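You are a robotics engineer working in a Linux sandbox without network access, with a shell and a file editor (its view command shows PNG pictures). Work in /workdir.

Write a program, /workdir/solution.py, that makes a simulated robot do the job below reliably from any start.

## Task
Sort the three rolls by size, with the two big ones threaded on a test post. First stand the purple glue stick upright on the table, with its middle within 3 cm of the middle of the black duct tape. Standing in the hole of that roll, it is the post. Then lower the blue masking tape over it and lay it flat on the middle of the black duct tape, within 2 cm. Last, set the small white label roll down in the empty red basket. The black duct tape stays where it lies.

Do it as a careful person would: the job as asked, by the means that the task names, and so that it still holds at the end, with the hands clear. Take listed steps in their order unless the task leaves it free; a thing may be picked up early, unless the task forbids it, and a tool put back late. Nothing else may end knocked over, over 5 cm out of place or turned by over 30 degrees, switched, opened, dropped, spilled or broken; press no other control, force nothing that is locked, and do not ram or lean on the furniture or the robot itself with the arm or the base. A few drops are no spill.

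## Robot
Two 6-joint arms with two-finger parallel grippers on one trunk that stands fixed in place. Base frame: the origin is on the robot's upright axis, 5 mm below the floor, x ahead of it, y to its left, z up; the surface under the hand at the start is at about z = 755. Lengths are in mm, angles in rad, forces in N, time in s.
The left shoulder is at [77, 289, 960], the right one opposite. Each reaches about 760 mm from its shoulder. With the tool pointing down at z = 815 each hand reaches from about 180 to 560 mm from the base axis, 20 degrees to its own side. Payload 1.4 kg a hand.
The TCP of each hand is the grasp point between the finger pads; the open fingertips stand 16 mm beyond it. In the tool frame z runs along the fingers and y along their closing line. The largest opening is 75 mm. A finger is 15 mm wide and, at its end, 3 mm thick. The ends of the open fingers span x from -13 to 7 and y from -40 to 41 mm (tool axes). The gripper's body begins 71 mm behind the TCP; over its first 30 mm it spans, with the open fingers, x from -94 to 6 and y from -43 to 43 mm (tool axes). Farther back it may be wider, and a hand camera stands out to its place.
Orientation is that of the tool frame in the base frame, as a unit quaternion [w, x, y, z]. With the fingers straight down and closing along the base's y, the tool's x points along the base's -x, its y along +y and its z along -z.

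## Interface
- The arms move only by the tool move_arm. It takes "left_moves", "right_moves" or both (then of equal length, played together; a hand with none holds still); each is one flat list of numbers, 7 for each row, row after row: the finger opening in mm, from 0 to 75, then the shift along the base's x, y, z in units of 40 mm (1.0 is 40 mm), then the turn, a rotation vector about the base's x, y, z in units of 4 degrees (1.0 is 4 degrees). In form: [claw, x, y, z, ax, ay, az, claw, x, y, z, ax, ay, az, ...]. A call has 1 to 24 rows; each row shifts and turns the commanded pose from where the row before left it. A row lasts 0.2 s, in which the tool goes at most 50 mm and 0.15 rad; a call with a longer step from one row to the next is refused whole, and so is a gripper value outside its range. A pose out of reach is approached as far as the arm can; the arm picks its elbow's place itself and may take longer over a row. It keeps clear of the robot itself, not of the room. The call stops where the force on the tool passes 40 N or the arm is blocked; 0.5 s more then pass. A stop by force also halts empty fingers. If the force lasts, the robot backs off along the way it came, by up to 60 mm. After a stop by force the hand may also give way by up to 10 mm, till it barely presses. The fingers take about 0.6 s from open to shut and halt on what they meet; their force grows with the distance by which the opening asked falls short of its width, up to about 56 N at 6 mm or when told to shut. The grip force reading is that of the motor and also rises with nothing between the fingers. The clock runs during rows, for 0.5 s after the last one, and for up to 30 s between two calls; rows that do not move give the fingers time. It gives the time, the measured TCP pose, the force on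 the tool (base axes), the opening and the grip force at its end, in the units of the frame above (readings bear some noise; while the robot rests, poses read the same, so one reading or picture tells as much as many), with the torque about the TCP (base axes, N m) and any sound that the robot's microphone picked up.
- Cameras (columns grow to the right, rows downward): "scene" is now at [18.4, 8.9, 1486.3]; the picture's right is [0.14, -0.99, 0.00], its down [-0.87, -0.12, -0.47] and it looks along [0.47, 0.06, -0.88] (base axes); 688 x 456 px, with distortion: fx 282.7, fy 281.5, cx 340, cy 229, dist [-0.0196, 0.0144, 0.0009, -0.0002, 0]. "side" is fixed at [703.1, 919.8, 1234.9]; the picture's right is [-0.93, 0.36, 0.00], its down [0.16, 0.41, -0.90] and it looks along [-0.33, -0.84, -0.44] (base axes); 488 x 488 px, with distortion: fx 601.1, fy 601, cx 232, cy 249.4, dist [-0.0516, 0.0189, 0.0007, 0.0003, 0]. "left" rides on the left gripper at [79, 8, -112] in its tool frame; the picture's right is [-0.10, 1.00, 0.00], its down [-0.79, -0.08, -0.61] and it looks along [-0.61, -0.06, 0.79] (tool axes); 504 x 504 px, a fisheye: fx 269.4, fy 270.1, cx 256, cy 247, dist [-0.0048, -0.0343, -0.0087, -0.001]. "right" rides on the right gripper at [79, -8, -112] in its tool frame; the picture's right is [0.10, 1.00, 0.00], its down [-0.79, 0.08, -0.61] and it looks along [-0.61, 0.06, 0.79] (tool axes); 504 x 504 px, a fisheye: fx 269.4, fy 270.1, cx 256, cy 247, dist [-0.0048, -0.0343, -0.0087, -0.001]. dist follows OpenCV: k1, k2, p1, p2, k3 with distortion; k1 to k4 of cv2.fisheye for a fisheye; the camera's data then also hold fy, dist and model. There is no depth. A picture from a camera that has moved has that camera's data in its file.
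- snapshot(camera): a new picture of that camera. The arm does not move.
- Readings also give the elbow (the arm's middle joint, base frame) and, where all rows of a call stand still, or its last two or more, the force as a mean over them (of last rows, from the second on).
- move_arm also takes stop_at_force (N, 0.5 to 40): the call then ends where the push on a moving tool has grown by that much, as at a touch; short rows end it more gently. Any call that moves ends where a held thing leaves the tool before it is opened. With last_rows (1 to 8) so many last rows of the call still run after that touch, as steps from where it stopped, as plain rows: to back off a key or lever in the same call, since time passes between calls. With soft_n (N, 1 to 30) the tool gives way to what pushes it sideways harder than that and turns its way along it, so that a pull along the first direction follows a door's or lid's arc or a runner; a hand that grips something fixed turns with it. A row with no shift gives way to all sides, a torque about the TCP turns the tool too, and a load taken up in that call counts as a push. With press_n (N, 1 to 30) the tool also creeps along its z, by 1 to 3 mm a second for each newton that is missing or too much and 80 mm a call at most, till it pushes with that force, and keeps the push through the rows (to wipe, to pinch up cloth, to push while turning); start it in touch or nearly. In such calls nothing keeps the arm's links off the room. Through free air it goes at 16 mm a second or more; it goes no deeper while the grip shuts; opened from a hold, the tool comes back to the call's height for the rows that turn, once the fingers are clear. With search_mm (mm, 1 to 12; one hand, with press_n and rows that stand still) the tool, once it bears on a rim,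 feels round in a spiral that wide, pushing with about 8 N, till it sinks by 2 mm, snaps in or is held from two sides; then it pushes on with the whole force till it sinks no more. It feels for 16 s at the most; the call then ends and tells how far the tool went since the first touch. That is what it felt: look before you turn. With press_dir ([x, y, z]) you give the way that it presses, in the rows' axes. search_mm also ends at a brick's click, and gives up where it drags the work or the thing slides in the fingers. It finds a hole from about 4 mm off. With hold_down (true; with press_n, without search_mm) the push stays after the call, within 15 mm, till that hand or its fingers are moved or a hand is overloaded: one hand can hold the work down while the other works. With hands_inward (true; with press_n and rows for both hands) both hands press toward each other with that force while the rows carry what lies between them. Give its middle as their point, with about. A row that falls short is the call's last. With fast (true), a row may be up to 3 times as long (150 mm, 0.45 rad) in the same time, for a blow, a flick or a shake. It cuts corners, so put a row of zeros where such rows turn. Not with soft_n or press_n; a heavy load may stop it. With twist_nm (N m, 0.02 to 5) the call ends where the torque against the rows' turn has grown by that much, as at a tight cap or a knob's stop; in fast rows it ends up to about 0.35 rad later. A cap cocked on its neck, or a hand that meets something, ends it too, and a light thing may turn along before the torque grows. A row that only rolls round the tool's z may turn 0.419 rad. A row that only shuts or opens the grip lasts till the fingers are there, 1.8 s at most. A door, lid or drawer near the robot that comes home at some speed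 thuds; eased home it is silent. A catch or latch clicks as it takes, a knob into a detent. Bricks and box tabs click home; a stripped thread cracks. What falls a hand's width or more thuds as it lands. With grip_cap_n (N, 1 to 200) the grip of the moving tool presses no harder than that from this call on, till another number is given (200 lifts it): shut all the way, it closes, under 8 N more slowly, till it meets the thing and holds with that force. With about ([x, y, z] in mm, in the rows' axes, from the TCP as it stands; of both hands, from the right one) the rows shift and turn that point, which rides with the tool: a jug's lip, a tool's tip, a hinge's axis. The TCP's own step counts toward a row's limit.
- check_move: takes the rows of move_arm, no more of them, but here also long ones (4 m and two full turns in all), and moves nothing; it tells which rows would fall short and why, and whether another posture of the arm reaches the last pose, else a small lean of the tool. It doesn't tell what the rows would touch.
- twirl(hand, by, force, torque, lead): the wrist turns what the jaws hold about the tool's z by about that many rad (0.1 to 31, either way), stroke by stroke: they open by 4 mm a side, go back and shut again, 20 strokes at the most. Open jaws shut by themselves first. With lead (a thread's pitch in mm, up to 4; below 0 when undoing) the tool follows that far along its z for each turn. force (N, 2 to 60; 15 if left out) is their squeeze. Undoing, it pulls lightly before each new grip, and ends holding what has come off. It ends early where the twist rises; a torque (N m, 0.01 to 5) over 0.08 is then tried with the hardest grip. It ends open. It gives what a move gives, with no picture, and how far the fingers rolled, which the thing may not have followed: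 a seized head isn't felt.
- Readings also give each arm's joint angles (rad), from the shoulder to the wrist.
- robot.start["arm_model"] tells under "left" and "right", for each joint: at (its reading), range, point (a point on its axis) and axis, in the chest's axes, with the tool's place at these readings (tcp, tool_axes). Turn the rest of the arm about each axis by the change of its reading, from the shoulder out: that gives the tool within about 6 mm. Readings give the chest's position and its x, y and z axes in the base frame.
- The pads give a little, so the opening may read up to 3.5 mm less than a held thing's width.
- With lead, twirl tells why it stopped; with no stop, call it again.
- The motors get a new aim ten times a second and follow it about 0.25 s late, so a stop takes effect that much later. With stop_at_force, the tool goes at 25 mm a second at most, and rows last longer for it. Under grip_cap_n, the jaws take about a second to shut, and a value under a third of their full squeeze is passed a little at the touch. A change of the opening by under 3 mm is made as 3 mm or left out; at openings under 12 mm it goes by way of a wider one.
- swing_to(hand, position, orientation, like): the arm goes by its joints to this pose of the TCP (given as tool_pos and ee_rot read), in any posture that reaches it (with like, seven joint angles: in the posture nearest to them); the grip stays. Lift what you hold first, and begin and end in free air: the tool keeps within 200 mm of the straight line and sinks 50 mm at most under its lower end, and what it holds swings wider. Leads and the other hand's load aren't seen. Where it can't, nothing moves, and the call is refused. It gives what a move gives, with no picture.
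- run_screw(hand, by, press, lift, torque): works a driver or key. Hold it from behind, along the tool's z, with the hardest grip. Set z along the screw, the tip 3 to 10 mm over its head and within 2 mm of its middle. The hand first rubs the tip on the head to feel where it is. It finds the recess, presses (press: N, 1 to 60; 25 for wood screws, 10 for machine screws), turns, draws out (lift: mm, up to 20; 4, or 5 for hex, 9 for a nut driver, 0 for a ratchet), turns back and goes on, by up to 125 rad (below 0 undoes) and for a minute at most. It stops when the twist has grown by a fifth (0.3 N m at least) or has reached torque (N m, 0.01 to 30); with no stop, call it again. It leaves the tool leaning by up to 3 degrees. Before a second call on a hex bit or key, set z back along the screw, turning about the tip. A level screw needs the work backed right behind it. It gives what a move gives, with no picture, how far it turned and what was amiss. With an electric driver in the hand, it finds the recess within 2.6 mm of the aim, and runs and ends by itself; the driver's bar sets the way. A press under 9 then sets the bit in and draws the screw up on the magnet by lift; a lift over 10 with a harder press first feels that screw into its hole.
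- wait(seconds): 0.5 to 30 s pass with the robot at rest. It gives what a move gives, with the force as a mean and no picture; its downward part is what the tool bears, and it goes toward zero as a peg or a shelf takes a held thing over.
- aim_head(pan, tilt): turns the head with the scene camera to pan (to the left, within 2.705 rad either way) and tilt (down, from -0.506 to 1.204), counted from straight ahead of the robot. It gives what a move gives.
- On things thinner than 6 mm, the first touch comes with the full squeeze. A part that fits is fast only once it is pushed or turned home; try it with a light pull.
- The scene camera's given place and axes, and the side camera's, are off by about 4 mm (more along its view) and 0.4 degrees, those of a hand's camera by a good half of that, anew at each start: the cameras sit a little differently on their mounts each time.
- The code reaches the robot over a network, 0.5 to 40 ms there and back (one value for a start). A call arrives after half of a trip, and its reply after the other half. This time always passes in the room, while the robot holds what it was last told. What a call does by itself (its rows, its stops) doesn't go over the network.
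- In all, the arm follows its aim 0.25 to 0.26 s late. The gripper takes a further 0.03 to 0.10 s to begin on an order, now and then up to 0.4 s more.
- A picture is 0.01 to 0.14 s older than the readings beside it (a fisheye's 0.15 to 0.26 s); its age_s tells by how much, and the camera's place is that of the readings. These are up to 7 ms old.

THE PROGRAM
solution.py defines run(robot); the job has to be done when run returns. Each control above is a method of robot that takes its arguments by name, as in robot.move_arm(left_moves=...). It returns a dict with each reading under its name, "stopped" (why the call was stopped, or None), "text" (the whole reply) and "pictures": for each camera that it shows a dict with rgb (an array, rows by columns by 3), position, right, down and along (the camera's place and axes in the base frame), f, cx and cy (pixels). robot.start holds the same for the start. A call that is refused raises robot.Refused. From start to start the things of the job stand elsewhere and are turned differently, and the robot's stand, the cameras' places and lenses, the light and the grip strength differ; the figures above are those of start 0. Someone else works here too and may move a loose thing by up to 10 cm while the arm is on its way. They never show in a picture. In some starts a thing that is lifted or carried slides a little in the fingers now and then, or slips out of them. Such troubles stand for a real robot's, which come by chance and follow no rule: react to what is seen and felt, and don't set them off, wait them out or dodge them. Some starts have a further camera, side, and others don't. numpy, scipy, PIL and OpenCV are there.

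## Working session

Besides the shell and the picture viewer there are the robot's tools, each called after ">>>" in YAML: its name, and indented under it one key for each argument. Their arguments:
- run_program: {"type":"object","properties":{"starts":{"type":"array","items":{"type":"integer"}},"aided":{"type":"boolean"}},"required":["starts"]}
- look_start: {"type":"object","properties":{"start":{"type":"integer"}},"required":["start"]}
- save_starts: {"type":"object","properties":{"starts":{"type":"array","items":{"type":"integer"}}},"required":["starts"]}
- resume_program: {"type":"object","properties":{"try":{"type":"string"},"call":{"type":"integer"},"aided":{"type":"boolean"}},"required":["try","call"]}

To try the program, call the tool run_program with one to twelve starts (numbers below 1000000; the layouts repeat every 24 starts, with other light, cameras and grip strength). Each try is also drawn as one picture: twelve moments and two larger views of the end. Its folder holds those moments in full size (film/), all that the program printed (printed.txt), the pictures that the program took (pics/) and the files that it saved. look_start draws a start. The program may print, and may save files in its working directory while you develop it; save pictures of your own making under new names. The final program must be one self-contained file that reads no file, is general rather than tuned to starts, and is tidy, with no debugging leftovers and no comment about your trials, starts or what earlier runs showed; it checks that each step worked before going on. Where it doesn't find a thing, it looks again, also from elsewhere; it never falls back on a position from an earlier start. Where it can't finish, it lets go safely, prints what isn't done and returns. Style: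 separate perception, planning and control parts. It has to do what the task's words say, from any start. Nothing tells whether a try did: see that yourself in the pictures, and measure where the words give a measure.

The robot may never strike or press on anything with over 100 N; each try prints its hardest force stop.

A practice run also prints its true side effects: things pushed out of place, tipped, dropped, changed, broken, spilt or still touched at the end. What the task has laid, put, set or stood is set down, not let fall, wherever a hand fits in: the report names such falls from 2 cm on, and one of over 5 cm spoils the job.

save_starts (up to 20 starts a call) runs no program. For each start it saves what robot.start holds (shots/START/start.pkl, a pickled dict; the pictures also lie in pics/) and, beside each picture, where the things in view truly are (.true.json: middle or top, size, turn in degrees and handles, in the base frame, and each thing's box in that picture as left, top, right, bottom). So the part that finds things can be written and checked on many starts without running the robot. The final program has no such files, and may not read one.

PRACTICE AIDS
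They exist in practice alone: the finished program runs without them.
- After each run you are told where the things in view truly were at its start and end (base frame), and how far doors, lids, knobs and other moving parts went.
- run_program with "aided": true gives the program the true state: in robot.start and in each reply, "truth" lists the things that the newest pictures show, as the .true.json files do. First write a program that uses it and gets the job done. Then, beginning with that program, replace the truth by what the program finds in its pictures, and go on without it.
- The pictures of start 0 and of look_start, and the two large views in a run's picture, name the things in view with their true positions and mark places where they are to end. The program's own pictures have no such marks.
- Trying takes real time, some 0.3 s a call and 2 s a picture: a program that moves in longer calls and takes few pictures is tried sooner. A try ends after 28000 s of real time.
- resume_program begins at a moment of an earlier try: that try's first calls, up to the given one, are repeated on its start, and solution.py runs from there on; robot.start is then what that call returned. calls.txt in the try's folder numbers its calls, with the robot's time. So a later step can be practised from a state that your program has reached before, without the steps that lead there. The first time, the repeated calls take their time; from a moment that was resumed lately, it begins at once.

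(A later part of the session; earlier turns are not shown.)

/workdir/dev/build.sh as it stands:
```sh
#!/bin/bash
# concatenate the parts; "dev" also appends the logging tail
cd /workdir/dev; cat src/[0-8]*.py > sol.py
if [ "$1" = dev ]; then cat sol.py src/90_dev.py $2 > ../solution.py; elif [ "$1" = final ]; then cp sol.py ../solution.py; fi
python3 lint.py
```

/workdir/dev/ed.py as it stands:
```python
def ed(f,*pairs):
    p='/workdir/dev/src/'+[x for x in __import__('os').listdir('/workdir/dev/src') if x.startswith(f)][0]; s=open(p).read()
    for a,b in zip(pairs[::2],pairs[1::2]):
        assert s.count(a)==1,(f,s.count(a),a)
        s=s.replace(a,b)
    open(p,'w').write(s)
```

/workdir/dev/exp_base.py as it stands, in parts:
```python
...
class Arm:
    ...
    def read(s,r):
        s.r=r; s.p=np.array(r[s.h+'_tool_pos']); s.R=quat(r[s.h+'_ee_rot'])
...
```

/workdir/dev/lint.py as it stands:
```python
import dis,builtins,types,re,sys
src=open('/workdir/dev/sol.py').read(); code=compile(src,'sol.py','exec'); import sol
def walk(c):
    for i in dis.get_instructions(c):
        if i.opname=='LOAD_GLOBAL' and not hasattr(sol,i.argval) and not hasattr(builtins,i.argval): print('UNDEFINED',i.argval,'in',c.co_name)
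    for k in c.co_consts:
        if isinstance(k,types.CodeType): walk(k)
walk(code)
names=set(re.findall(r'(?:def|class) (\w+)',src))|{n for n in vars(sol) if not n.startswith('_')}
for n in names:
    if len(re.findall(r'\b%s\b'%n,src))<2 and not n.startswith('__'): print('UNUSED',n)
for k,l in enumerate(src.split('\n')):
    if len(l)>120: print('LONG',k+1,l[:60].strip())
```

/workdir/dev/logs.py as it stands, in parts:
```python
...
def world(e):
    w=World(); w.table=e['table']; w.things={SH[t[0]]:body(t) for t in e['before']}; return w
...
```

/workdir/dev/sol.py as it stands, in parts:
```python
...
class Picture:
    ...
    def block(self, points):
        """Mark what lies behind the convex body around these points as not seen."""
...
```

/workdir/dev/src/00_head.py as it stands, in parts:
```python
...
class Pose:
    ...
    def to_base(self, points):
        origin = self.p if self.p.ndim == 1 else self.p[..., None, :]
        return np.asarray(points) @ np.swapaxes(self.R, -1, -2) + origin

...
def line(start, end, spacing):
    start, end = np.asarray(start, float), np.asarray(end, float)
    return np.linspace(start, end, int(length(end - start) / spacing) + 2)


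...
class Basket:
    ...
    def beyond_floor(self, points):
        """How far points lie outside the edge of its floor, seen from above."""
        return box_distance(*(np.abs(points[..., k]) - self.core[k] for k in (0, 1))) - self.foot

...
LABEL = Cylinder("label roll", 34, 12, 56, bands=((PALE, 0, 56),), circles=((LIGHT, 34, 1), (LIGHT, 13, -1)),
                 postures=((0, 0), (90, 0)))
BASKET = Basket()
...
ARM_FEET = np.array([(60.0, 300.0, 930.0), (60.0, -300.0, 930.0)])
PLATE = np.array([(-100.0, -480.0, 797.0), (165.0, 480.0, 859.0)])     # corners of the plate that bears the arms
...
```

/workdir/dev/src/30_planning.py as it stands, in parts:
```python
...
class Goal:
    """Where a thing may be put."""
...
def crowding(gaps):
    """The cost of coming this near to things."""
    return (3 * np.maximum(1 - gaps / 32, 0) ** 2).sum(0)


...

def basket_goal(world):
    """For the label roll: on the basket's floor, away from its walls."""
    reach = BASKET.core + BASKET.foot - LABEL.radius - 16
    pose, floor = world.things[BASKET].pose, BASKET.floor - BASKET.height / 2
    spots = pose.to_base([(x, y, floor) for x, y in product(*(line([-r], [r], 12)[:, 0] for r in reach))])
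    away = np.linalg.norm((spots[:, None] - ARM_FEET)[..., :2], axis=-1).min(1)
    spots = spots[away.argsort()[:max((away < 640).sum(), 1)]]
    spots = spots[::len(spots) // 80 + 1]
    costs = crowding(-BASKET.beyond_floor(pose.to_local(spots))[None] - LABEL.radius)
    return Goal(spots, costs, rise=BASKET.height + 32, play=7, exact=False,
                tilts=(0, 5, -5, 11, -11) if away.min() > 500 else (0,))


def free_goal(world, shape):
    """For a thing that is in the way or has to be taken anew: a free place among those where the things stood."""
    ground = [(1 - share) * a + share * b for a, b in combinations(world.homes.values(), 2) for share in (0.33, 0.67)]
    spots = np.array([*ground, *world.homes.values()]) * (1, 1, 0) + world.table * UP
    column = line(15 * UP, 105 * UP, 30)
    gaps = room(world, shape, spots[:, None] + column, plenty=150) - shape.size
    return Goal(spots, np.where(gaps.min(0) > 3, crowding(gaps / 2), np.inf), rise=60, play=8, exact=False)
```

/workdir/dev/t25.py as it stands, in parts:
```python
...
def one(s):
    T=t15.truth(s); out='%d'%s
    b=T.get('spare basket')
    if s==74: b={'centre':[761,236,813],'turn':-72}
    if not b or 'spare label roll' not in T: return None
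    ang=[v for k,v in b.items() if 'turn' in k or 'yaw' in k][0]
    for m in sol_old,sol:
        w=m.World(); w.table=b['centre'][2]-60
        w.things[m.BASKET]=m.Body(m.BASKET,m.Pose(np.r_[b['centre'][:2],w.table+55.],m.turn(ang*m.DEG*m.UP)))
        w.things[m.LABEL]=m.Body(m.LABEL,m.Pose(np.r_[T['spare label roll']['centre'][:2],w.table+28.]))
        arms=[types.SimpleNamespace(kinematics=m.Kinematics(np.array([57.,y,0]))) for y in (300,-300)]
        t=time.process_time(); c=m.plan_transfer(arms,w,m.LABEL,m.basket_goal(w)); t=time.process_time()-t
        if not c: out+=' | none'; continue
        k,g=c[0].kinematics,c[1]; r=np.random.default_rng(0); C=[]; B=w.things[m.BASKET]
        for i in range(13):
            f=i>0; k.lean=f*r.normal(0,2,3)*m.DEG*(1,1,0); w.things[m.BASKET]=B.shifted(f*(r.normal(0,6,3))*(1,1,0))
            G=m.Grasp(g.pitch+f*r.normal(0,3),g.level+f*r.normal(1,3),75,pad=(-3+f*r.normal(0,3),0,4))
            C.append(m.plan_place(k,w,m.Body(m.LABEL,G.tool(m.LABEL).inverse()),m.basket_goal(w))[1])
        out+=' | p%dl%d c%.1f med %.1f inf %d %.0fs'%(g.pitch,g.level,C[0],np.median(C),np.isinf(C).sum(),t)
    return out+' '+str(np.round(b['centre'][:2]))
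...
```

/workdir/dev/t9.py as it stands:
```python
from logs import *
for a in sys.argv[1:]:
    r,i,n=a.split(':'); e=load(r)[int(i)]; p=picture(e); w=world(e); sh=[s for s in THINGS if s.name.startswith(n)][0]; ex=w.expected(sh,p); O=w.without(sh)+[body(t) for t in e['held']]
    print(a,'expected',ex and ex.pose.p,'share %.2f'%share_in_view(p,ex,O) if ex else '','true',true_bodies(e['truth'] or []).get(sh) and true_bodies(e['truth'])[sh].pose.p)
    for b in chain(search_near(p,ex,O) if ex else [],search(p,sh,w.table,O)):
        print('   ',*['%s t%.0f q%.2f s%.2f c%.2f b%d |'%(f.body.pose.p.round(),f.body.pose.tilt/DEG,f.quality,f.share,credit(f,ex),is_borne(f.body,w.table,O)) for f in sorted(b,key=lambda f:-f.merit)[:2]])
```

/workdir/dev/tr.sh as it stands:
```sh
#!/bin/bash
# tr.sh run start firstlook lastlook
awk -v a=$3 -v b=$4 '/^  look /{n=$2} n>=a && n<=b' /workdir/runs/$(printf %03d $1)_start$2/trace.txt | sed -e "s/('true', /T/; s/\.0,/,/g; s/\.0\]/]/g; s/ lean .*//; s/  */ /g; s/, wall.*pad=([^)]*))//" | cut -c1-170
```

```bash
cd /workdir/dev && python3 - <<'E'
s=open('src/30_planning.py').read()
a=s.index('def basket_goal'); b=s.index('def free_goal')
s=s[:a]+'''def basket_goal(world):
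    """For the label roll: on the basket's floor, away from its walls. At the end of the reach, more is tried."""
    basket, reach = world.things[BASKET].pose, BASKET.core + BASKET.foot - LABEL.radius - 16
    spots = np.array([(x * reach[0], y * reach[1], BASKET.floor - BASKET.height / 2)
                      for x in np.linspace(-1, 1, 22) for y in np.linspace(-1, 1, 13)])
    away = np.linalg.norm((basket.to_base(spots)[:, None] - ARM_FEET)[..., :2], axis=-1).min(1)
    stride, tilts = (1, (0, 5, -5, 11, -11)) if away.min() > 540 else (3, (0,))
    spots = spots[::stride][away[::stride] < max(640, away.min() + 40)]
    costs = crowding(-BASKET.beyond_floor(spots)[None] - LABEL.radius)
    return Goal(basket.to_base(spots), costs, rise=BASKET.height + 32, play=7, exact=False, tilts=tilts)


'''+s[b:]
open('src/30_planning.py','w').write(s)
E
./build.sh; sed -i 's/for m in sol_old,sol:/for m in sol,:/' t25.py; python3 t25.py; ./tr.sh 30 29 29 31 | cut -c1-170; python3 logs.py 30.29:30 30.29:31; python3 t9.py 30.29:31:label | head -7
```

```text
74 | p40l44 c3.7 med 3.2 inf 0 3s [761 236]
0 | p35l26 c0.4 med 0.4 inf 0 2s [634. 264.]
1 | p28l34 c1.8 med 2.0 inf 0 2s [685. 245.]
2 | p35l44 c1.4 med 1.5 inf 0 11s [709. 188.]
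3 | p45l26 c0.7 med 0.8 inf 0 2s [652. 259.]
4 | p45l34 c0.0 med 0.0 inf 0 0s [556. 162.]
5 | p40l26 c0.3 med 0.3 inf 0 2s [599. 113.]
7 | p35l44 c1.3 med 1.4 inf 0 16s [683. 304.]
9 | p28l26 c0.2 med 0.2 inf 0 2s [563. 162.]
10 | p20l26 c0.3 med 0.3 inf 0 1s [592. 416.]
11 | p40l34 c0.0 med 0.0 inf 0 0s [580. 161.]
12 | p20l34 c1.2 med 1.3 inf 0 3s [627. 326.]
13 | p20l34 c1.2 med 1.3 inf 1 3s [636. 349.]
14 | p0l26 c0.6 med 0.6 inf 0 1s [581. 348.]
16 | p45l26 c0.4 med 0.6 inf 0 2s [650. 178.]
17 | p45l26 c0.3 med 0.3 inf 0 2s [650. 352.]
18 | p20l26 c0.2 med 0.1 inf 0 1s [545. 496.]
19 | p20l26 c0.5 med 0.5 inf 0 3s [582. 301.]
29 | p0l26 c0.0 med 0.0 inf 0 1s [346. 508.]
54 | p40l44 c2.2 med 2.1 inf 0 8s [689.  67.]
66 | p35l26 c0.4 med 0.4 inf 0 2s [595. 496.]
111 | p45l26 c1.0 med 1.0 inf 0 2s [670. 182.]
2408 | p20l26 c0.3 med 0.3 inf 0 2s [598. 314.]
 look 29 call 137 scene table 755.0 0.7s UNSEEN ['duct tape']
 basket [355.9 503.6 810.4] ax [-0.0 -0] q0.81 s0.52 T[346, 508, 813], 1)
 maskin [532.2 137.8 815.4] ax [-0.1 0] q1.00 s1.00 T[532, 140, 812], 0)
 label [199.1 158.9 782.9] ax [0.0 -0] q0.90 s0.76 T[197, 160, 779], 0)
 glue s [535.3 143.0 803.5] ax [0.0 -0] q0.75 s0.83 T[532, 144, 793], 0)
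PICK left label p0 l26 o75
 l line_up call 138 to [196.1 158.9 859.9] by [-60.3 -291.1 -137.6] err [-1.8 0.9 3.4] [-4.6 0.1 -0.4] F [1.3, 1.4, 2.4] w 75.0
 l settle call 139 to [196.1 158.9 859.9] by [1.8 -0.9 -3.4] err [-3.7 1.0 -3.6] [-0.2 0.8 0.4] F [-1.8, 1.3, -1.3] w 75.0
 look 30 call 140 left table 755.0 0.7s 
 label [196.8 170.1 779.9] ax [-0.1 -0.2] q0.49 s1.00 T[197, 160, 779], 0)
 l settle call 141 to [193.8 170.1 834.9] by [1.4 10.2 -21.4] err [2.6 -4.8 3.7] [-0.3 -0.2 0.2] F [-0.1, -1.6, 2.3] w 75.0
 l settle call 142 to [194.6 168.7 836] by [-1.8 3.4 -2.6] err [-1.7 1.8 -1.4] [0.4 -0.1 -0.1] F [0.6, -1.3, 0.2] w 75.0
 look 31 call 143 left table 752.0 0.7s GONE ['label roll'] UNSEEN ['label roll']
 l rise call 144 to [192.9 170.5 856.6] by [0.0 0.0 22] err [-2.1 1.8 -3.5] [0.5 0.6 -0.1] F [0, 1, -2.5] w 75.0
Setback: the label roll is not where it was.
 l rise call 145 to [190.8 172.3 884] by [0.0 0.0 30.9] err [-0.7 -0.1 -0.5] [0.1 0.1 -0.2] F [-1, 0.9, -3] w 75.0
 l survey call 146 to [250.0 450.0 990] by [59.9 277.8 106.5] err [0.9 -2.1 1.5] [4.2 0.3 0.2] F [-5, -5, -4] w 75.0
30.29:31:label expected [196.8 170.1 779.9] share 1.00 true [197. 160. 779.]
    [196. 171. 780.] t0 q0.40 s1.00 c-0.05 b1 | [196. 171. 780.] t0 q0.40 s1.00 c-0.05 b1 |
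    [196. 171. 780.] t0 q0.40 s1.00 c-0.05 b1 | [196. 171. 780.] t0 q0.40 s1.00 c-0.05 b1 |
    [212. 150. 809.] t1 q0.16 s0.93 c-0.29 b1 | [212. 151. 809.] t1 q0.15 s0.93 c-0.30 b1 |
    [259. 178. 788.] t0 q0.20 s1.00 c-0.45 b1 | [259. 178. 788.] t0 q0.19 s1.00 c-0.46 b1 |
   
   
```

View /workdir/dev/a.png

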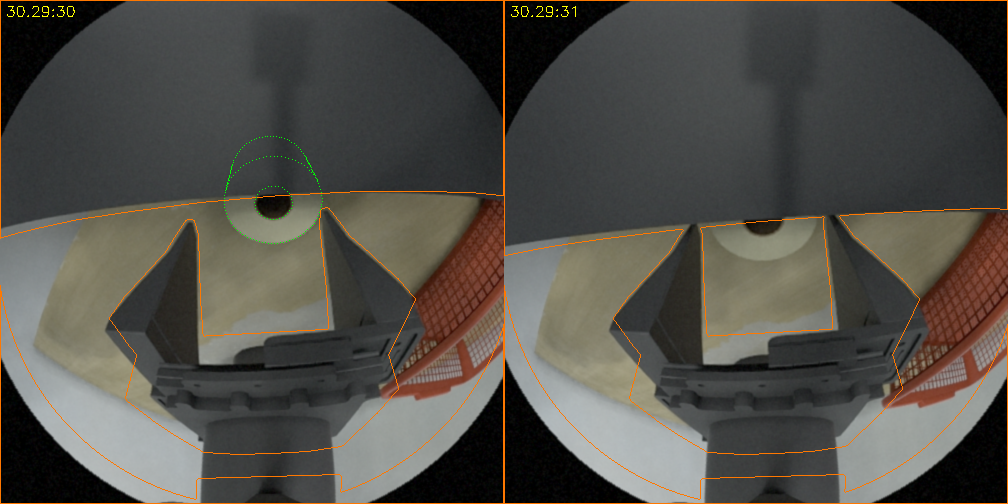

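```bash
cd /workdir/dev && python3 - <<'E'
from ed import ed
ed('10','''        ends = line(PLATE[0, 1:2], PLATE[1, 1:2], 40)[:, 0]
        for strip in zip(ends, ends[1:]):
            self.block(np.array(list(product(PLATE[:, 0], strip, PLATE[:, 2]))))
''','''        (back, right, _), (front, left, top) = PLATE
        xs, ys = (back, front - 120, front - 50, front), np.linspace(right, left, 25)
        for tile in product(zip(xs, xs[1:]), zip(ys, ys[1:])):
            self.block(np.array(list(product(*tile, [top]))))
''')
ed('30','away.min() > 540','away.min() > 555')
E
./build.sh dev
```

```text
(no output)
```

>>> run_program:
  starts: [29,74,170,54,37,36,38,39]
  aided: true

```text
start 29: the program ran to its end; ended at 194 s after 196 calls; force stops 0; side effects: none; picture: runs/031_start29/film.png
truly, at the start (base frame, mm): glue stick middle [447.0, 183.0, 793.0], turned -51.0 degrees; sorting table top [462.0, 264.0, 751.0], turned -51.0 degrees; masking tape middle [332.0, -23.0, 764.0], turned -118.0 degrees; duct tape middle [530.0, 145.0, 775.0], turned -51.0 degrees; spare label roll middle [197.0, 160.0, 779.0], turned -14.0 degrees; spare basket top [346.0, 507.0, 757.0], turned -24.0 degrees; spare basket middle [346.0, 508.0, 813.0], turned -24.0 degrees; glue stick cap middle [447.0, 183.0, 831.0], turned -51.0 degrees; right drawer of the table middle [513.0, -80.0, 656.0], slid to 0.0 (shut 0.0, open 310.0)
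truly, at the end (base frame, mm): glue stick middle [531.0, 142.0, 793.0], turned -47.0 degrees; sorting table top [462.0, 264.0, 751.0], turned -51.0 degrees; masking tape middle [529.0, 146.0, 812.0], turned -73.0 degrees; duct tape middle [530.0, 145.0, 775.0], turned -51.0 degrees; spare label roll middle [281.0, 541.0, 785.0], turned 31.0 degrees; spare basket top [346.0, 507.0, 757.0], turned -24.0 degrees; spare basket middle [346.0, 508.0, 813.0], turned -24.0 degrees; left drawer of the table middle [139.0, 390.0, 656.0], slid to 0.0 (shut 0.0, open 310.0)
truly, parts that move: right drawer of the table slides from 0 (shut) to 310 (open) mm: 0 at the start, 0 to 0 on the way, 0 at the end; left drawer of the table slides from 0 (shut) to 310 (open) mm: 0 at the start, 0 to 0 on the way, 0 at the end
The job is done.

start 74: the program ran to its end; ended at 142 s after 131 calls; force stops 0; side effects: none; picture: runs/031_start74/film.png
truly, at the start (base frame, mm): glue stick middle [592.0, -24.0, 795.0], turned -93.0 degrees; sorting table top [657.0, 18.0, 753.0], turned -93.0 degrees; masking tape middle [364.0, -100.0, 766.0], turned 34.0 degrees; duct tape middle [630.0, -156.0, 777.0], turned -93.0 degrees; spare label roll middle [370.0, 257.0, 781.0], turned -137.0 degrees; spare basket top [761.0, 236.0, 757.0], turned -72.0 degrees; glue stick cap middle [592.0, -24.0, 833.0], turned -93.0 degrees; right drawer of the table middle [466.0, -272.0, 658.0], slid to 0.0 (shut 0.0, open 310.0); left drawer of the table middle [499.0, 327.0, 658.0], slid to 0.0 (shut 0.0, open 310.0)
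truly, at the end (base frame, mm): glue stick middle [631.0, -159.0, 795.0], turned -111.0 degrees; sorting table top [657.0, 18.0, 753.0], turned -93.0 degrees; masking tape middle [638.0, -155.0, 814.0], turned -1.0 degrees; duct tape middle [630.0, -156.0, 777.0], turned -93.0 degrees; spare label roll middle [670.0, 315.0, 785.0], turned -107.0 degrees; spare basket top [761.0, 236.0, 757.0], turned -72.0 degrees; left drawer of the table middle [499.0, 327.0, 658.0], slid to 0.0 (shut 0.0, open 310.0); right drawer of the table middle [466.0, -272.0, 658.0], slid to 0.0 (shut 0.0, open 310.0)
truly, parts that move: right drawer of the table slides from 0 (shut) to 310 (open) mm: 0 at the start, 0 to 0 on the way, 0 at the end; left drawer of the table slides from 0 (shut) to 310 (open) mm: 0 at the start, 0 to 0 on the way, 0 at the end
The job is done.

start 170: the program ran to its end; ended at 199 s after 183 calls; force stops 0; side effects: none; picture: runs/031_start170/film.png
truly, at the start (base frame, mm): glue stick middle [592.0, -24.0, 802.0], turned -93.0 degrees; sorting table top [657.0, 18.0, 760.0], turned -93.0 degrees; masking tape middle [364.0, -100.0, 772.0], turned 34.0 degrees; duct tape middle [630.0, -156.0, 784.0], turned -93.0 degrees; spare label roll middle [370.0, 257.0, 788.0], turned -137.0 degrees; glue stick cap middle [592.0, -24.0, 840.0], turned -93.0 degrees; left drawer of the table middle [499.0, 327.0, 665.0], slid to 0.0 (shut 0.0, open 310.0)
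truly, at the end (base frame, mm): glue stick middle [633.0, -157.0, 802.0], turned -106.0 degrees; sorting table top [657.0, 18.0, 760.0], turned -93.0 degrees; masking tape middle [639.0, -153.0, 820.0], turned -4.0 degrees; duct tape middle [630.0, -156.0, 784.0], turned -93.0 degrees; spare label roll middle [699.0, 313.0, 792.0], turned -104.0 degrees; spare basket top [762.0, 236.0, 764.0], turned -72.0 degrees; left drawer of the table middle [499.0, 327.0, 665.0], slid to 0.0 (shut 0.0, open 310.0); right drawer of the table middle [466.0, -272.0, 665.0], slid to 0.0 (shut 0.0, open 310.0)
truly, parts that move: left drawer of the table slides from 0 (shut) to 310 (open) mm: 0 at the start, 0 to 0 on the way, 0 at the end; right drawer of the table slides from 0 (shut) to 310 (open) mm: 0 at the start, 0 to 0 on the way, 0 at the end
The job is done.

start 54: the program ran to its end; ended at 150 s after 138 calls; force stops 0; side effects: none; picture: runs/031_start54/film.png
truly, at the start (base frame, mm): glue stick middle [483.0, -135.0, 784.0], turned -96.0 degrees; sorting table top [550.0, -99.0, 742.0], turned -96.0 degrees; masking tape middle [269.0, -106.0, 755.0], turned -124.0 degrees; duct tape middle [565.0, -244.0, 766.0], turned -96.0 degrees; spare label roll middle [374.0, 167.0, 770.0], turned 107.0 degrees; spare basket top [689.0, 67.0, 746.0], turned -95.0 degrees; glue stick cap middle [483.0, -135.0, 822.0], turned -96.0 degrees; left drawer of the table middle [406.0, 217.0, 647.0], slid to 0.0 (shut 0.0, open 310.0); spare basket middle [689.0, 67.0, 802.0], turned -95.0 degrees
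truly, at the end (base frame, mm): glue stick middle [566.0, -243.0, 784.0], turned -125.0 degrees; sorting table top [550.0, -99.0, 742.0], turned -96.0 degrees; masking tape middle [563.0, -247.0, 803.0], turned 146.0 degrees; duct tape middle [565.0, -244.0, 766.0], turned -96.0 degrees; spare label roll middle [625.0, 161.0, 774.0], turned 132.0 degrees; spare basket top [689.0, 67.0, 746.0], turned -95.0 degrees; glue stick cap middle [566.0, -243.0, 822.0], turned -125.0 degrees
truly, parts that move: left drawer of the table slides from 0 (shut) to 310 (open) mm: 0 at the start, 0 to 0 on the way, 0 at the end
The job is done.

start 37: the program ran to its end; ended at 159 s after 145 calls; force stops 0; side effects: none; picture: runs/031_start37/film.png
truly, at the start (base frame, mm): glue stick middle [551.0, 10.0, 799.0], turned -85.0 degrees; sorting table top [514.0, -13.0, 757.0], turned -85.0 degrees; masking tape middle [297.0, -56.0, 770.0], turned 71.0 degrees; duct tape middle [559.0, -90.0, 781.0], turned -85.0 degrees; spare label roll middle [359.0, 206.0, 785.0], turned 57.0 degrees; spare basket top [636.0, 349.0, 761.0], turned 87.0 degrees; glue stick cap middle [551.0, 10.0, 837.0], turned -85.0 degrees; left drawer of the table middle [315.0, 271.0, 662.0], slid to 0.0 (shut 0.0, open 310.0); spare basket middle [636.0, 349.0, 817.0], turned 87.0 degrees
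truly, at the end (base frame, mm): glue stick middle [561.0, -88.0, 799.0], turned -115.0 degrees; sorting table top [514.0, -13.0, 757.0], turned -85.0 degrees; masking tape middle [560.0, -89.0, 818.0], turned 24.0 degrees; duct tape middle [559.0, -90.0, 781.0], turned -85.0 degrees; spare label roll middle [703.0, 281.0, 789.0], turned 59.0 degrees; spare basket top [636.0, 349.0, 761.0], turned 87.0 degrees; left drawer of the table middle [315.0, 271.0, 662.0], slid to 0.0 (shut 0.0, open 310.0); spare basket middle [636.0, 349.0, 817.0], turned 87.0 degrees
truly, parts that move: left drawer of the table slides from 0 (shut) to 310 (open) mm: 0 at the start, 0 to 0 on the way, 0 at the end
The job is done.

start 36: the program ran to its end; ended at 146 s after 143 calls; force stops 0; side effects: none; picture: runs/031_start36/film.png
truly, at the start (base frame, mm): glue stick middle [461.0, -40.0, 797.0], turned -96.0 degrees; sorting table top [518.0, -99.0, 755.0], turned -96.0 degrees; masking tape middle [344.0, -29.0, 767.0], turned 70.0 degrees; duct tape middle [380.0, -231.0, 779.0], turned -96.0 degrees; spare label roll middle [320.0, 208.0, 783.0], turned -159.0 degrees; spare basket top [627.0, 326.0, 759.0], turned 99.0 degrees; glue stick cap middle [461.0, -40.0, 835.0], turned -96.0 degrees; spare basket middle [627.0, 326.0, 815.0], turned 99.0 degrees
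truly, at the end (base frame, mm): glue stick middle [382.0, -232.0, 797.0], turned -110.0 degrees; sorting table top [518.0, -99.0, 755.0], turned -96.0 degrees; masking tape middle [383.0, -231.0, 815.0], turned 75.0 degrees; duct tape middle [380.0, -231.0, 779.0], turned -96.0 degrees; spare label roll middle [547.0, 361.0, 787.0], turned -97.0 degrees; spare basket top [627.0, 326.0, 759.0], turned 99.0 degrees; glue stick cap middle [382.0, -232.0, 835.0], turned -110.0 degrees; spare basket middle [627.0, 326.0, 815.0], turned 99.0 degrees
The job is done.

start 38: the program ran to its end; ended at 163 s after 152 calls; force stops 0; side effects: none; picture: runs/031_start38/film.png
truly, at the start (base frame, mm): glue stick middle [430.0, 2.0, 793.0], turned -86.0 degrees; sorting table top [568.0, -10.0, 751.0], turned -86.0 degrees; masking tape middle [236.0, 64.0, 763.0], turned -89.0 degrees; duct tape middle [254.0, -109.0, 775.0], turned -86.0 degrees; spare label roll middle [246.0, 256.0, 779.0], turned -59.0 degrees; glue stick cap middle [430.0, 2.0, 831.0], turned -86.0 degrees; spare basket middle [581.0, 348.0, 811.0], turned -143.0 degrees; right drawer of the table middle [413.0, -320.0, 656.0], slid to 0.0 (shut 0.0, open 310.0)
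truly, at the end (base frame, mm): glue stick middle [254.0, -109.0, 793.0], turned -101.0 degrees; sorting table top [568.0, -10.0, 751.0], turned -86.0 degrees; masking tape middle [253.0, -112.0, 811.0], turned -121.0 degrees; duct tape middle [254.0, -109.0, 775.0], turned -86.0 degrees; spare label roll middle [472.0, 332.0, 783.0], turned -60.0 degrees; spare basket top [581.0, 348.0, 755.0], turned -143.0 degrees; glue stick cap middle [254.0, -109.0, 831.0], turned -101.0 degrees; spare basket middle [581.0, 348.0, 811.0], turned -143.0 degrees; right drawer of the table middle [413.0, -320.0, 656.0], slid to 0.0 (shut 0.0, open 310.0)
truly, parts that move: right drawer of the table slides from 0 (shut) to 310 (open) mm: 0 at the start, 0 to 0 on the way, 0 at the end
The job is done.

start 39: the program ran to its end; ended at 140 s after 129 calls; force stops 0; side effects: none; picture: runs/031_start39/film.png
truly, at the start (base frame, mm): glue stick middle [481.0, -117.0, 783.0], turned -86.0 degrees; sorting table top [540.0, -65.0, 741.0], turned -86.0 degrees; masking tape middle [285.0, -90.0, 754.0], turned -61.0 degrees; duct tape middle [352.0, -261.0, 765.0], turned -86.0 degrees; spare label roll middle [245.0, 72.0, 769.0], turned 27.0 degrees; spare basket top [670.0, 182.0, 745.0], turned -28.0 degrees; glue stick cap middle [481.0, -117.0, 821.0], turned -86.0 degrees
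truly, at the end (base frame, mm): glue stick middle [354.0, -261.0, 783.0], turned -101.0 degrees; sorting table top [540.0, -65.0, 741.0], turned -86.0 degrees; masking tape middle [352.0, -263.0, 802.0], turned -139.0 degrees; duct tape middle [352.0, -261.0, 765.0], turned -86.0 degrees; spare label roll middle [682.0, 179.0, 773.0], turned 146.0 degrees; spare basket top [670.0, 182.0, 745.0], turned -28.0 degrees; glue stick cap middle [354.0, -261.0, 821.0], turned -101.0 degrees
The job is done.
```

```bash
cd /workdir/dev && python3 sumr.py 31
```

```text
31.29 | glue@1:l,p20l70o60 G R | mask@12:l,p20l18o46 G R | labe@21:l,p0l26o75 G R <The job is done.> <calls 196 looks 42 cpu 16>
31.36 | glue@0:r,p20l70o60 G R | mask@9:r,p10l18o46 G R | labe@19:l,p20l34o75 G NOFIT R <The job is done.> <calls 143 looks 31 cpu 9>
31.37 | glue@0:r,p40l70o60 G R | mask@9:r,p20l18o46 G gone:glue@15r R | labe@18:l,p28l44o75 <label roll is not where it was.@19> | labe@20:l,p45l26o75 G R <The job is done.> <calls 145 looks 33 cpu 13>
31.38 | glue@0:l,p10l70o60 G R | mask@9:l,p10l18o46 G R | labe@21:l,p0l26o75 <label roll is not where it was.@22> | labe@23:l,p0l26o75 G R <The job is done.> <calls 152 looks 35 cpu 13>
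31.39 | glue@0:r,p10l70o60 G R | mask@9:r,p10l18o46 G R | labe@18:l,p45l34o75 G R <The job is done.> <calls 129 looks 29 cpu 10>
31.54 | glue@0:r,p20l70o60 G R | mask@11:r,p20l18o46 G R | labe@20:l,p35l44o75 G NOFIT R gone:labe@29l <The job is done.> <calls 138 looks 31 cpu 17>
31.74 | glue@0:r,p40l70o60 G R | mask@9:r,p40l18o46 G R | labe@18:l,p40l44o75 G NOFIT R <The job is done.> <calls 131 looks 30 cpu 11>
31.170 | glue@0:r,p40l70o60 G R | mask@9:r,p40l18o46 G slid(15.0,1.8) R <masking tape slid to fingertips.@14> SEEK mask@15 | mask@16:r,p40l18o46 G gone:duct@23r R | labe@28:l,p35l44o75 G NOFIT R <The job is done.> <calls 183 looks 41 cpu 15>
```

>>> save_starts:
  starts: [240,241,242,243,244,245,246,247,248,249,250,251,252,253,254,255,256,257,258,259]

```text
shots/240: start.pkl, pics/000_scene.true.json, pics/000_right.true.json, pics/000_left.true.json, pics/000_side.true.json
shots/241: start.pkl, pics/000_scene.true.json, pics/000_right.true.json, pics/000_left.true.json, pics/000_side.true.json
shots/242: start.pkl, pics/000_scene.true.json, pics/000_right.true.json, pics/000_left.true.json, pics/000_side.true.json
shots/243: start.pkl, pics/000_scene.true.json, pics/000_right.true.json, pics/000_left.true.json, pics/000_side.true.json
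shots/244: start.pkl, pics/000_scene.true.json, pics/000_right.true.json, pics/000_left.true.json, pics/000_side.true.json
shots/245: start.pkl, pics/000_scene.true.json, pics/000_right.true.json, pics/000_left.true.json, pics/000_side.true.json
shots/246: start.pkl, pics/000_scene.true.json, pics/000_right.true.json, pics/000_left.true.json, pics/000_side.true.json
shots/247: start.pkl, pics/000_scene.true.json, pics/000_right.true.json, pics/000_left.true.json, pics/000_side.true.json
shots/248: start.pkl, pics/000_scene.true.json, pics/000_right.true.json, pics/000_left.true.json, pics/000_side.true.json
shots/249: start.pkl, pics/000_scene.true.json, pics/000_right.true.json, pics/000_left.true.json, pics/000_side.true.json
shots/250: start.pkl, pics/000_scene.true.json, pics/000_right.true.json, pics/000_left.true.json, pics/000_side.true.json
shots/251: start.pkl, pics/000_scene.true.json, pics/000_right.true.json, pics/000_left.true.json, pics/000_side.true.json
shots/252: start.pkl, pics/000_scene.true.json, pics/000_right.true.json, pics/000_left.true.json, pics/000_side.true.json
shots/253: start.pkl, pics/000_scene.true.json, pics/000_right.true.json, pics/000_left.true.json, pics/000_side.true.json
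shots/254: start.pkl, pics/000_scene.true.json, pics/000_right.true.json, pics/000_left.true.json, pics/000_side.true.json
shots/255: start.pkl, pics/000_scene.true.json, pics/000_right.true.json, pics/000_left.true.json, pics/000_side.true.json
shots/256: start.pkl, pics/000_scene.true.json, pics/000_right.true.json, pics/000_left.true.json, pics/000_side.true.json
shots/257: start.pkl, pics/000_scene.true.json, pics/000_right.true.json, pics/000_left.true.json, pics/000_side.true.json
shots/258: start.pkl, pics/000_scene.true.json, pics/000_right.true.json, pics/000_left.true.json, pics/000_side.true.json
shots/259: start.pkl, pics/000_scene.true.json, pics/000_right.true.json, pics/000_left.true.json, pics/000_side.true.json
```

>>> save_starts:
  starts: [264,265,266,267,268,269,270,271,272,273,274,275,276,277,278,279,280,281,282,283]

```text
shots/264: start.pkl, pics/000_scene.true.json, pics/000_right.true.json, pics/000_left.true.json, pics/000_side.true.json
shots/265: start.pkl, pics/000_scene.true.json, pics/000_right.true.json, pics/000_left.true.json, pics/000_side.true.json
shots/266: start.pkl, pics/000_scene.true.json, pics/000_right.true.json, pics/000_left.true.json, pics/000_side.true.json
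shots/267: start.pkl, pics/000_scene.true.json, pics/000_right.true.json, pics/000_left.true.json, pics/000_side.true.json
shots/268: start.pkl, pics/000_scene.true.json, pics/000_right.true.json, pics/000_left.true.json, pics/000_side.true.json
shots/269: start.pkl, pics/000_scene.true.json, pics/000_right.true.json, pics/000_left.true.json, pics/000_side.true.json
shots/270: start.pkl, pics/000_scene.true.json, pics/000_right.true.json, pics/000_left.true.json, pics/000_side.true.json
shots/271: start.pkl, pics/000_scene.true.json, pics/000_right.true.json, pics/000_left.true.json, pics/000_side.true.json
shots/272: start.pkl, pics/000_scene.true.json, pics/000_right.true.json, pics/000_left.true.json, pics/000_side.true.json
shots/273: start.pkl, pics/000_scene.true.json, pics/000_right.true.json, pics/000_left.true.json, pics/000_side.true.json
shots/274: start.pkl, pics/000_scene.true.json, pics/000_right.true.json, pics/000_left.true.json, pics/000_side.true.json
shots/275: start.pkl, pics/000_scene.true.json, pics/000_right.true.json, pics/000_left.true.json, pics/000_side.true.json
shots/276: start.pkl, pics/000_scene.true.json, pics/000_right.true.json, pics/000_left.true.json, pics/000_side.true.json
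shots/277: start.pkl, pics/000_scene.true.json, pics/000_right.true.json, pics/000_left.true.json, pics/000_side.true.json
shots/278: start.pkl, pics/000_scene.true.json, pics/000_right.true.json, pics/000_left.true.json, pics/000_side.true.json
shots/279: start.pkl, pics/000_scene.true.json, pics/000_right.true.json, pics/000_left.true.json, pics/000_side.true.json
shots/280: start.pkl, pics/000_scene.true.json, pics/000_right.true.json, pics/000_left.true.json, pics/000_side.true.json
shots/281: start.pkl, pics/000_scene.true.json, pics/000_right.true.json, pics/000_left.true.json, pics/000_side.true.json
shots/282: start.pkl, pics/000_scene.true.json, pics/000_right.true.json, pics/000_left.true.json, pics/000_side.true.json
shots/283: start.pkl, pics/000_scene.true.json, pics/000_right.true.json, pics/000_left.true.json, pics/000_side.true.json
```

>>> save_starts:
  starts: [288,289,290,291,292,293,294,295,296,297,298,299,300,301,302,303,304,305,306,307]

```text
shots/288: start.pkl, pics/000_scene.true.json, pics/000_right.true.json, pics/000_left.true.json, pics/000_side.true.json
shots/289: start.pkl, pics/000_scene.true.json, pics/000_right.true.json, pics/000_left.true.json, pics/000_side.true.json
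shots/290: start.pkl, pics/000_scene.true.json, pics/000_right.true.json, pics/000_left.true.json, pics/000_side.true.json
shots/291: start.pkl, pics/000_scene.true.json, pics/000_right.true.json, pics/000_left.true.json, pics/000_side.true.json
shots/292: start.pkl, pics/000_scene.true.json, pics/000_right.true.json, pics/000_left.true.json, pics/000_side.true.json
shots/293: start.pkl, pics/000_scene.true.json, pics/000_right.true.json, pics/000_left.true.json, pics/000_side.true.json
shots/294: start.pkl, pics/000_scene.true.json, pics/000_right.true.json, pics/000_left.true.json, pics/000_side.true.json
shots/295: start.pkl, pics/000_scene.true.json, pics/000_right.true.json, pics/000_left.true.json, pics/000_side.true.json
shots/296: start.pkl, pics/000_scene.true.json, pics/000_right.true.json, pics/000_left.true.json, pics/000_side.true.json
shots/297: start.pkl, pics/000_scene.true.json, pics/000_right.true.json, pics/000_left.true.json, pics/000_side.true.json
shots/298: start.pkl, pics/000_scene.true.json, pics/000_right.true.json, pics/000_left.true.json, pics/000_side.true.json
shots/299: start.pkl, pics/000_scene.true.json, pics/000_right.true.json, pics/000_left.true.json, pics/000_side.true.json
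shots/300: start.pkl, pics/000_scene.true.json, pics/000_right.true.json, pics/000_left.true.json, pics/000_side.true.json
shots/301: start.pkl, pics/000_scene.true.json, pics/000_right.true.json, pics/000_left.true.json, pics/000_side.true.json
shots/302: start.pkl, pics/000_scene.true.json, pics/000_right.true.json, pics/000_left.true.json, pics/000_side.true.json
shots/303: start.pkl, pics/000_scene.true.json, pics/000_right.true.json, pics/000_left.true.json, pics/000_side.true.json
shots/304: start.pkl, pics/000_scene.true.json, pics/000_right.true.json, pics/000_left.true.json, pics/000_side.true.json
shots/305: start.pkl, pics/000_scene.true.json, pics/000_right.true.json, pics/000_left.true.json, pics/000_side.true.json
shots/306: start.pkl, pics/000_scene.true.json, pics/000_right.true.json, pics/000_left.true.json, pics/000_side.true.json
shots/307: start.pkl, pics/000_scene.true.json, pics/000_right.true.json, pics/000_left.true.json, pics/000_side.true.json
```

>>> save_starts:
  starts: [312,313,314,315,316,317,318,319,320,321,322,323,324,325,326,327,328,329,330,331]

```text
shots/312: start.pkl, pics/000_scene.true.json, pics/000_right.true.json, pics/000_left.true.json, pics/000_side.true.json
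shots/313: start.pkl, pics/000_scene.true.json, pics/000_right.true.json, pics/000_left.true.json, pics/000_side.true.json
shots/314: start.pkl, pics/000_scene.true.json, pics/000_right.true.json, pics/000_left.true.json, pics/000_side.true.json
shots/315: start.pkl, pics/000_scene.true.json, pics/000_right.true.json, pics/000_left.true.json, pics/000_side.true.json
shots/316: start.pkl, pics/000_scene.true.json, pics/000_right.true.json, pics/000_left.true.json, pics/000_side.true.json
shots/317: start.pkl, pics/000_scene.true.json, pics/000_right.true.json, pics/000_left.true.json, pics/000_side.true.json
shots/318: start.pkl, pics/000_scene.true.json, pics/000_right.true.json, pics/000_left.true.json, pics/000_side.true.json
shots/319: start.pkl, pics/000_scene.true.json, pics/000_right.true.json, pics/000_left.true.json, pics/000_side.true.json
shots/320: start.pkl, pics/000_scene.true.json, pics/000_right.true.json, pics/000_left.true.json, pics/000_side.true.json
shots/321: start.pkl, pics/000_scene.true.json, pics/000_right.true.json, pics/000_left.true.json, pics/000_side.true.json
shots/322: start.pkl, pics/000_scene.true.json, pics/000_right.true.json, pics/000_left.true.json, pics/000_side.true.json
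shots/323: start.pkl, pics/000_scene.true.json, pics/000_right.true.json, pics/000_left.true.json, pics/000_side.true.json
shots/324: start.pkl, pics/000_scene.true.json, pics/000_right.true.json, pics/000_left.true.json, pics/000_side.true.json
shots/325: start.pkl, pics/000_scene.true.json, pics/000_right.true.json, pics/000_left.true.json, pics/000_side.true.json
shots/326: start.pkl, pics/000_scene.true.json, pics/000_right.true.json, pics/000_left.true.json, pics/000_side.true.json
shots/327: start.pkl, pics/000_scene.true.json, pics/000_right.true.json, pics/000_left.true.json, pics/000_side.true.json
shots/328: start.pkl, pics/000_scene.true.json, pics/000_right.true.json, pics/000_left.true.json, pics/000_side.true.json
shots/329: start.pkl, pics/000_scene.true.json, pics/000_right.true.json, pics/000_left.true.json, pics/000_side.true.json
shots/330: start.pkl, pics/000_scene.true.json, pics/000_right.true.json, pics/000_left.true.json, pics/000_side.true.json
shots/331: start.pkl, pics/000_scene.true.json, pics/000_right.true.json, pics/000_left.true.json, pics/000_side.true.json
```

>>> save_starts:
  starts: [336,337,338,339,340,341,342,343,344,345,346,347,348,349,350,351,352,353,354,355]

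```text
shots/336: start.pkl, pics/000_scene.true.json, pics/000_right.true.json, pics/000_left.true.json, pics/000_side.true.json
shots/337: start.pkl, pics/000_scene.true.json, pics/000_right.true.json, pics/000_left.true.json, pics/000_side.true.json
shots/338: start.pkl, pics/000_scene.true.json, pics/000_right.true.json, pics/000_left.true.json, pics/000_side.true.json
shots/339: start.pkl, pics/000_scene.true.json, pics/000_right.true.json, pics/000_left.true.json, pics/000_side.true.json
shots/340: start.pkl, pics/000_scene.true.json, pics/000_right.true.json, pics/000_left.true.json, pics/000_side.true.json
shots/341: start.pkl, pics/000_scene.true.json, pics/000_right.true.json, pics/000_left.true.json, pics/000_side.true.json
shots/342: start.pkl, pics/000_scene.true.json, pics/000_right.true.json, pics/000_left.true.json, pics/000_side.true.json
shots/343: start.pkl, pics/000_scene.true.json, pics/000_right.true.json, pics/000_left.true.json, pics/000_side.true.json
shots/344: start.pkl, pics/000_scene.true.json, pics/000_right.true.json, pics/000_left.true.json, pics/000_side.true.json
shots/345: start.pkl, pics/000_scene.true.json, pics/000_right.true.json, pics/000_left.true.json, pics/000_side.true.json
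shots/346: start.pkl, pics/000_scene.true.json, pics/000_right.true.json, pics/000_left.true.json, pics/000_side.true.json
shots/347: start.pkl, pics/000_scene.true.json, pics/000_right.true.json, pics/000_left.true.json, pics/000_side.true.json
shots/348: start.pkl, pics/000_scene.true.json, pics/000_right.true.json, pics/000_left.true.json, pics/000_side.true.json
shots/349: start.pkl, pics/000_scene.true.json, pics/000_right.true.json, pics/000_left.true.json, pics/000_side.true.json
shots/350: start.pkl, pics/000_scene.true.json, pics/000_right.true.json, pics/000_left.true.json, pics/000_side.true.json
shots/351: start.pkl, pics/000_scene.true.json, pics/000_right.true.json, pics/000_left.true.json, pics/000_side.true.json
shots/352: start.pkl, pics/000_scene.true.json, pics/000_right.true.json, pics/000_left.true.json, pics/000_side.true.json
shots/353: start.pkl, pics/000_scene.true.json, pics/000_right.true.json, pics/000_left.true.json, pics/000_side.true.json
shots/354: start.pkl, pics/000_scene.true.json, pics/000_right.true.json, pics/000_left.true.json, pics/000_side.true.json
shots/355: start.pkl, pics/000_scene.true.json, pics/000_right.true.json, pics/000_left.true.json, pics/000_side.true.json
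```

>>> save_starts:
  starts: [360,361,362,363,364,365,366,367,368,369,370,371,372,373,374,375,376,377,378,379]

```text
shots/360: start.pkl, pics/000_scene.true.json, pics/000_right.true.json, pics/000_left.true.json, pics/000_side.true.json
shots/361: start.pkl, pics/000_scene.true.json, pics/000_right.true.json, pics/000_left.true.json, pics/000_side.true.json
shots/362: start.pkl, pics/000_scene.true.json, pics/000_right.true.json, pics/000_left.true.json, pics/000_side.true.json
shots/363: start.pkl, pics/000_scene.true.json, pics/000_right.true.json, pics/000_left.true.json, pics/000_side.true.json
shots/364: start.pkl, pics/000_scene.true.json, pics/000_right.true.json, pics/000_left.true.json, pics/000_side.true.json
shots/365: start.pkl, pics/000_scene.true.json, pics/000_right.true.json, pics/000_left.true.json, pics/000_side.true.json
shots/366: start.pkl, pics/000_scene.true.json, pics/000_right.true.json, pics/000_left.true.json, pics/000_side.true.json
shots/367: start.pkl, pics/000_scene.true.json, pics/000_right.true.json, pics/000_left.true.json, pics/000_side.true.json
shots/368: start.pkl, pics/000_scene.true.json, pics/000_right.true.json, pics/000_left.true.json, pics/000_side.true.json
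shots/369: start.pkl, pics/000_scene.true.json, pics/000_right.true.json, pics/000_left.true.json, pics/000_side.true.json
shots/370: start.pkl, pics/000_scene.true.json, pics/000_right.true.json, pics/000_left.true.json, pics/000_side.true.json
shots/371: start.pkl, pics/000_scene.true.json, pics/000_right.true.json, pics/000_left.true.json, pics/000_side.true.json
shots/372: start.pkl, pics/000_scene.true.json, pics/000_right.true.json, pics/000_left.true.json, pics/000_side.true.json
shots/373: start.pkl, pics/000_scene.true.json, pics/000_right.true.json, pics/000_left.true.json, pics/000_side.true.json
shots/374: start.pkl, pics/000_scene.true.json, pics/000_right.true.json, pics/000_left.true.json, pics/000_side.true.json
shots/375: start.pkl, pics/000_scene.true.json, pics/000_right.true.json, pics/000_left.true.json, pics/000_side.true.json
shots/376: start.pkl, pics/000_scene.true.json, pics/000_right.true.json, pics/000_left.true.json, pics/000_side.true.json
shots/377: start.pkl, pics/000_scene.true.json, pics/000_right.true.json, pics/000_left.true.json, pics/000_side.true.json
shots/378: start.pkl, pics/000_scene.true.json, pics/000_right.true.json, pics/000_left.true.json, pics/000_side.true.json
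shots/379: start.pkl, pics/000_scene.true.json, pics/000_right.true.json, pics/000_left.true.json, pics/000_side.true.json
```

>>> save_starts:
  starts: [384,385,386,387,388,389,390,391,392,393,394,395,396,397,398,399,400,401,402,403]

```text
shots/384: start.pkl, pics/000_scene.true.json, pics/000_right.true.json, pics/000_left.true.json, pics/000_side.true.json
shots/385: start.pkl, pics/000_scene.true.json, pics/000_right.true.json, pics/000_left.true.json, pics/000_side.true.json
shots/386: start.pkl, pics/000_scene.true.json, pics/000_right.true.json, pics/000_left.true.json, pics/000_side.true.json
shots/387: start.pkl, pics/000_scene.true.json, pics/000_right.true.json, pics/000_left.true.json, pics/000_side.true.json
shots/388: start.pkl, pics/000_scene.true.json, pics/000_right.true.json, pics/000_left.true.json, pics/000_side.true.json
shots/389: start.pkl, pics/000_scene.true.json, pics/000_right.true.json, pics/000_left.true.json, pics/000_side.true.json
shots/390: start.pkl, pics/000_scene.true.json, pics/000_right.true.json, pics/000_left.true.json, pics/000_side.true.json
shots/391: start.pkl, pics/000_scene.true.json, pics/000_right.true.json, pics/000_left.true.json, pics/000_side.true.json
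shots/392: start.pkl, pics/000_scene.true.json, pics/000_right.true.json, pics/000_left.true.json, pics/000_side.true.json
shots/393: start.pkl, pics/000_scene.true.json, pics/000_right.true.json, pics/000_left.true.json, pics/000_side.true.json
shots/394: start.pkl, pics/000_scene.true.json, pics/000_right.true.json, pics/000_left.true.json, pics/000_side.true.json
shots/395: start.pkl, pics/000_scene.true.json, pics/000_right.true.json, pics/000_left.true.json, pics/000_side.true.json
shots/396: start.pkl, pics/000_scene.true.json, pics/000_right.true.json, pics/000_left.true.json, pics/000_side.true.json
shots/397: start.pkl, pics/000_scene.true.json, pics/000_right.true.json, pics/000_left.true.json, pics/000_side.true.json
shots/398: start.pkl, pics/000_scene.true.json, pics/000_right.true.json, pics/000_left.true.json, pics/000_side.true.json
shots/399: start.pkl, pics/000_scene.true.json, pics/000_right.true.json, pics/000_left.true.json, pics/000_side.true.json
shots/400: start.pkl, pics/000_scene.true.json, pics/000_right.true.json, pics/000_left.true.json, pics/000_side.true.json
shots/401: start.pkl, pics/000_scene.true.json, pics/000_right.true.json, pics/000_left.true.json, pics/000_side.true.json
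shots/402: start.pkl, pics/000_scene.true.json, pics/000_right.true.json, pics/000_left.true.json, pics/000_side.true.json
shots/403: start.pkl, pics/000_scene.true.json, pics/000_right.true.json, pics/000_left.true.json, pics/000_side.true.json
```

>>> save_starts:
  starts: [408,409,410,411,412,413,414,415,416,417,418,419,420,421,422,423,424,425,426,427]

```text
shots/408: start.pkl, pics/000_scene.true.json, pics/000_right.true.json, pics/000_left.true.json, pics/000_side.true.json
shots/409: start.pkl, pics/000_scene.true.json, pics/000_right.true.json, pics/000_left.true.json, pics/000_side.true.json
shots/410: start.pkl, pics/000_scene.true.json, pics/000_right.true.json, pics/000_left.true.json, pics/000_side.true.json
shots/411: start.pkl, pics/000_scene.true.json, pics/000_right.true.json, pics/000_left.true.json, pics/000_side.true.json
shots/412: start.pkl, pics/000_scene.true.json, pics/000_right.true.json, pics/000_left.true.json, pics/000_side.true.json
shots/413: start.pkl, pics/000_scene.true.json, pics/000_right.true.json, pics/000_left.true.json, pics/000_side.true.json
shots/414: start.pkl, pics/000_scene.true.json, pics/000_right.true.json, pics/000_left.true.json, pics/000_side.true.json
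shots/415: start.pkl, pics/000_scene.true.json, pics/000_right.true.json, pics/000_left.true.json, pics/000_side.true.json
shots/416: start.pkl, pics/000_scene.true.json, pics/000_right.true.json, pics/000_left.true.json, pics/000_side.true.json
shots/417: start.pkl, pics/000_scene.true.json, pics/000_right.true.json, pics/000_left.true.json, pics/000_side.true.json
shots/418: start.pkl, pics/000_scene.true.json, pics/000_right.true.json, pics/000_left.true.json, pics/000_side.true.json
shots/419: start.pkl, pics/000_scene.true.json, pics/000_right.true.json, pics/000_left.true.json, pics/000_side.true.json
shots/420: start.pkl, pics/000_scene.true.json, pics/000_right.true.json, pics/000_left.true.json, pics/000_side.true.json
shots/421: start.pkl, pics/000_scene.true.json, pics/000_right.true.json, pics/000_left.true.json, pics/000_side.true.json
shots/422: start.pkl, pics/000_scene.true.json, pics/000_right.true.json, pics/000_left.true.json, pics/000_side.true.json
shots/423: start.pkl, pics/000_scene.true.json, pics/000_right.true.json, pics/000_left.true.json, pics/000_side.true.json
shots/424: start.pkl, pics/000_scene.true.json, pics/000_right.true.json, pics/000_left.true.json, pics/000_side.true.json
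shots/425: start.pkl, pics/000_scene.true.json, pics/000_right.true.json, pics/000_left.true.json, pics/000_side.true.json
shots/426: start.pkl, pics/000_scene.true.json, pics/000_right.true.json, pics/000_left.true.json, pics/000_side.true.json
shots/427: start.pkl, pics/000_scene.true.json, pics/000_right.true.json, pics/000_left.true.json, pics/000_side.true.json
```

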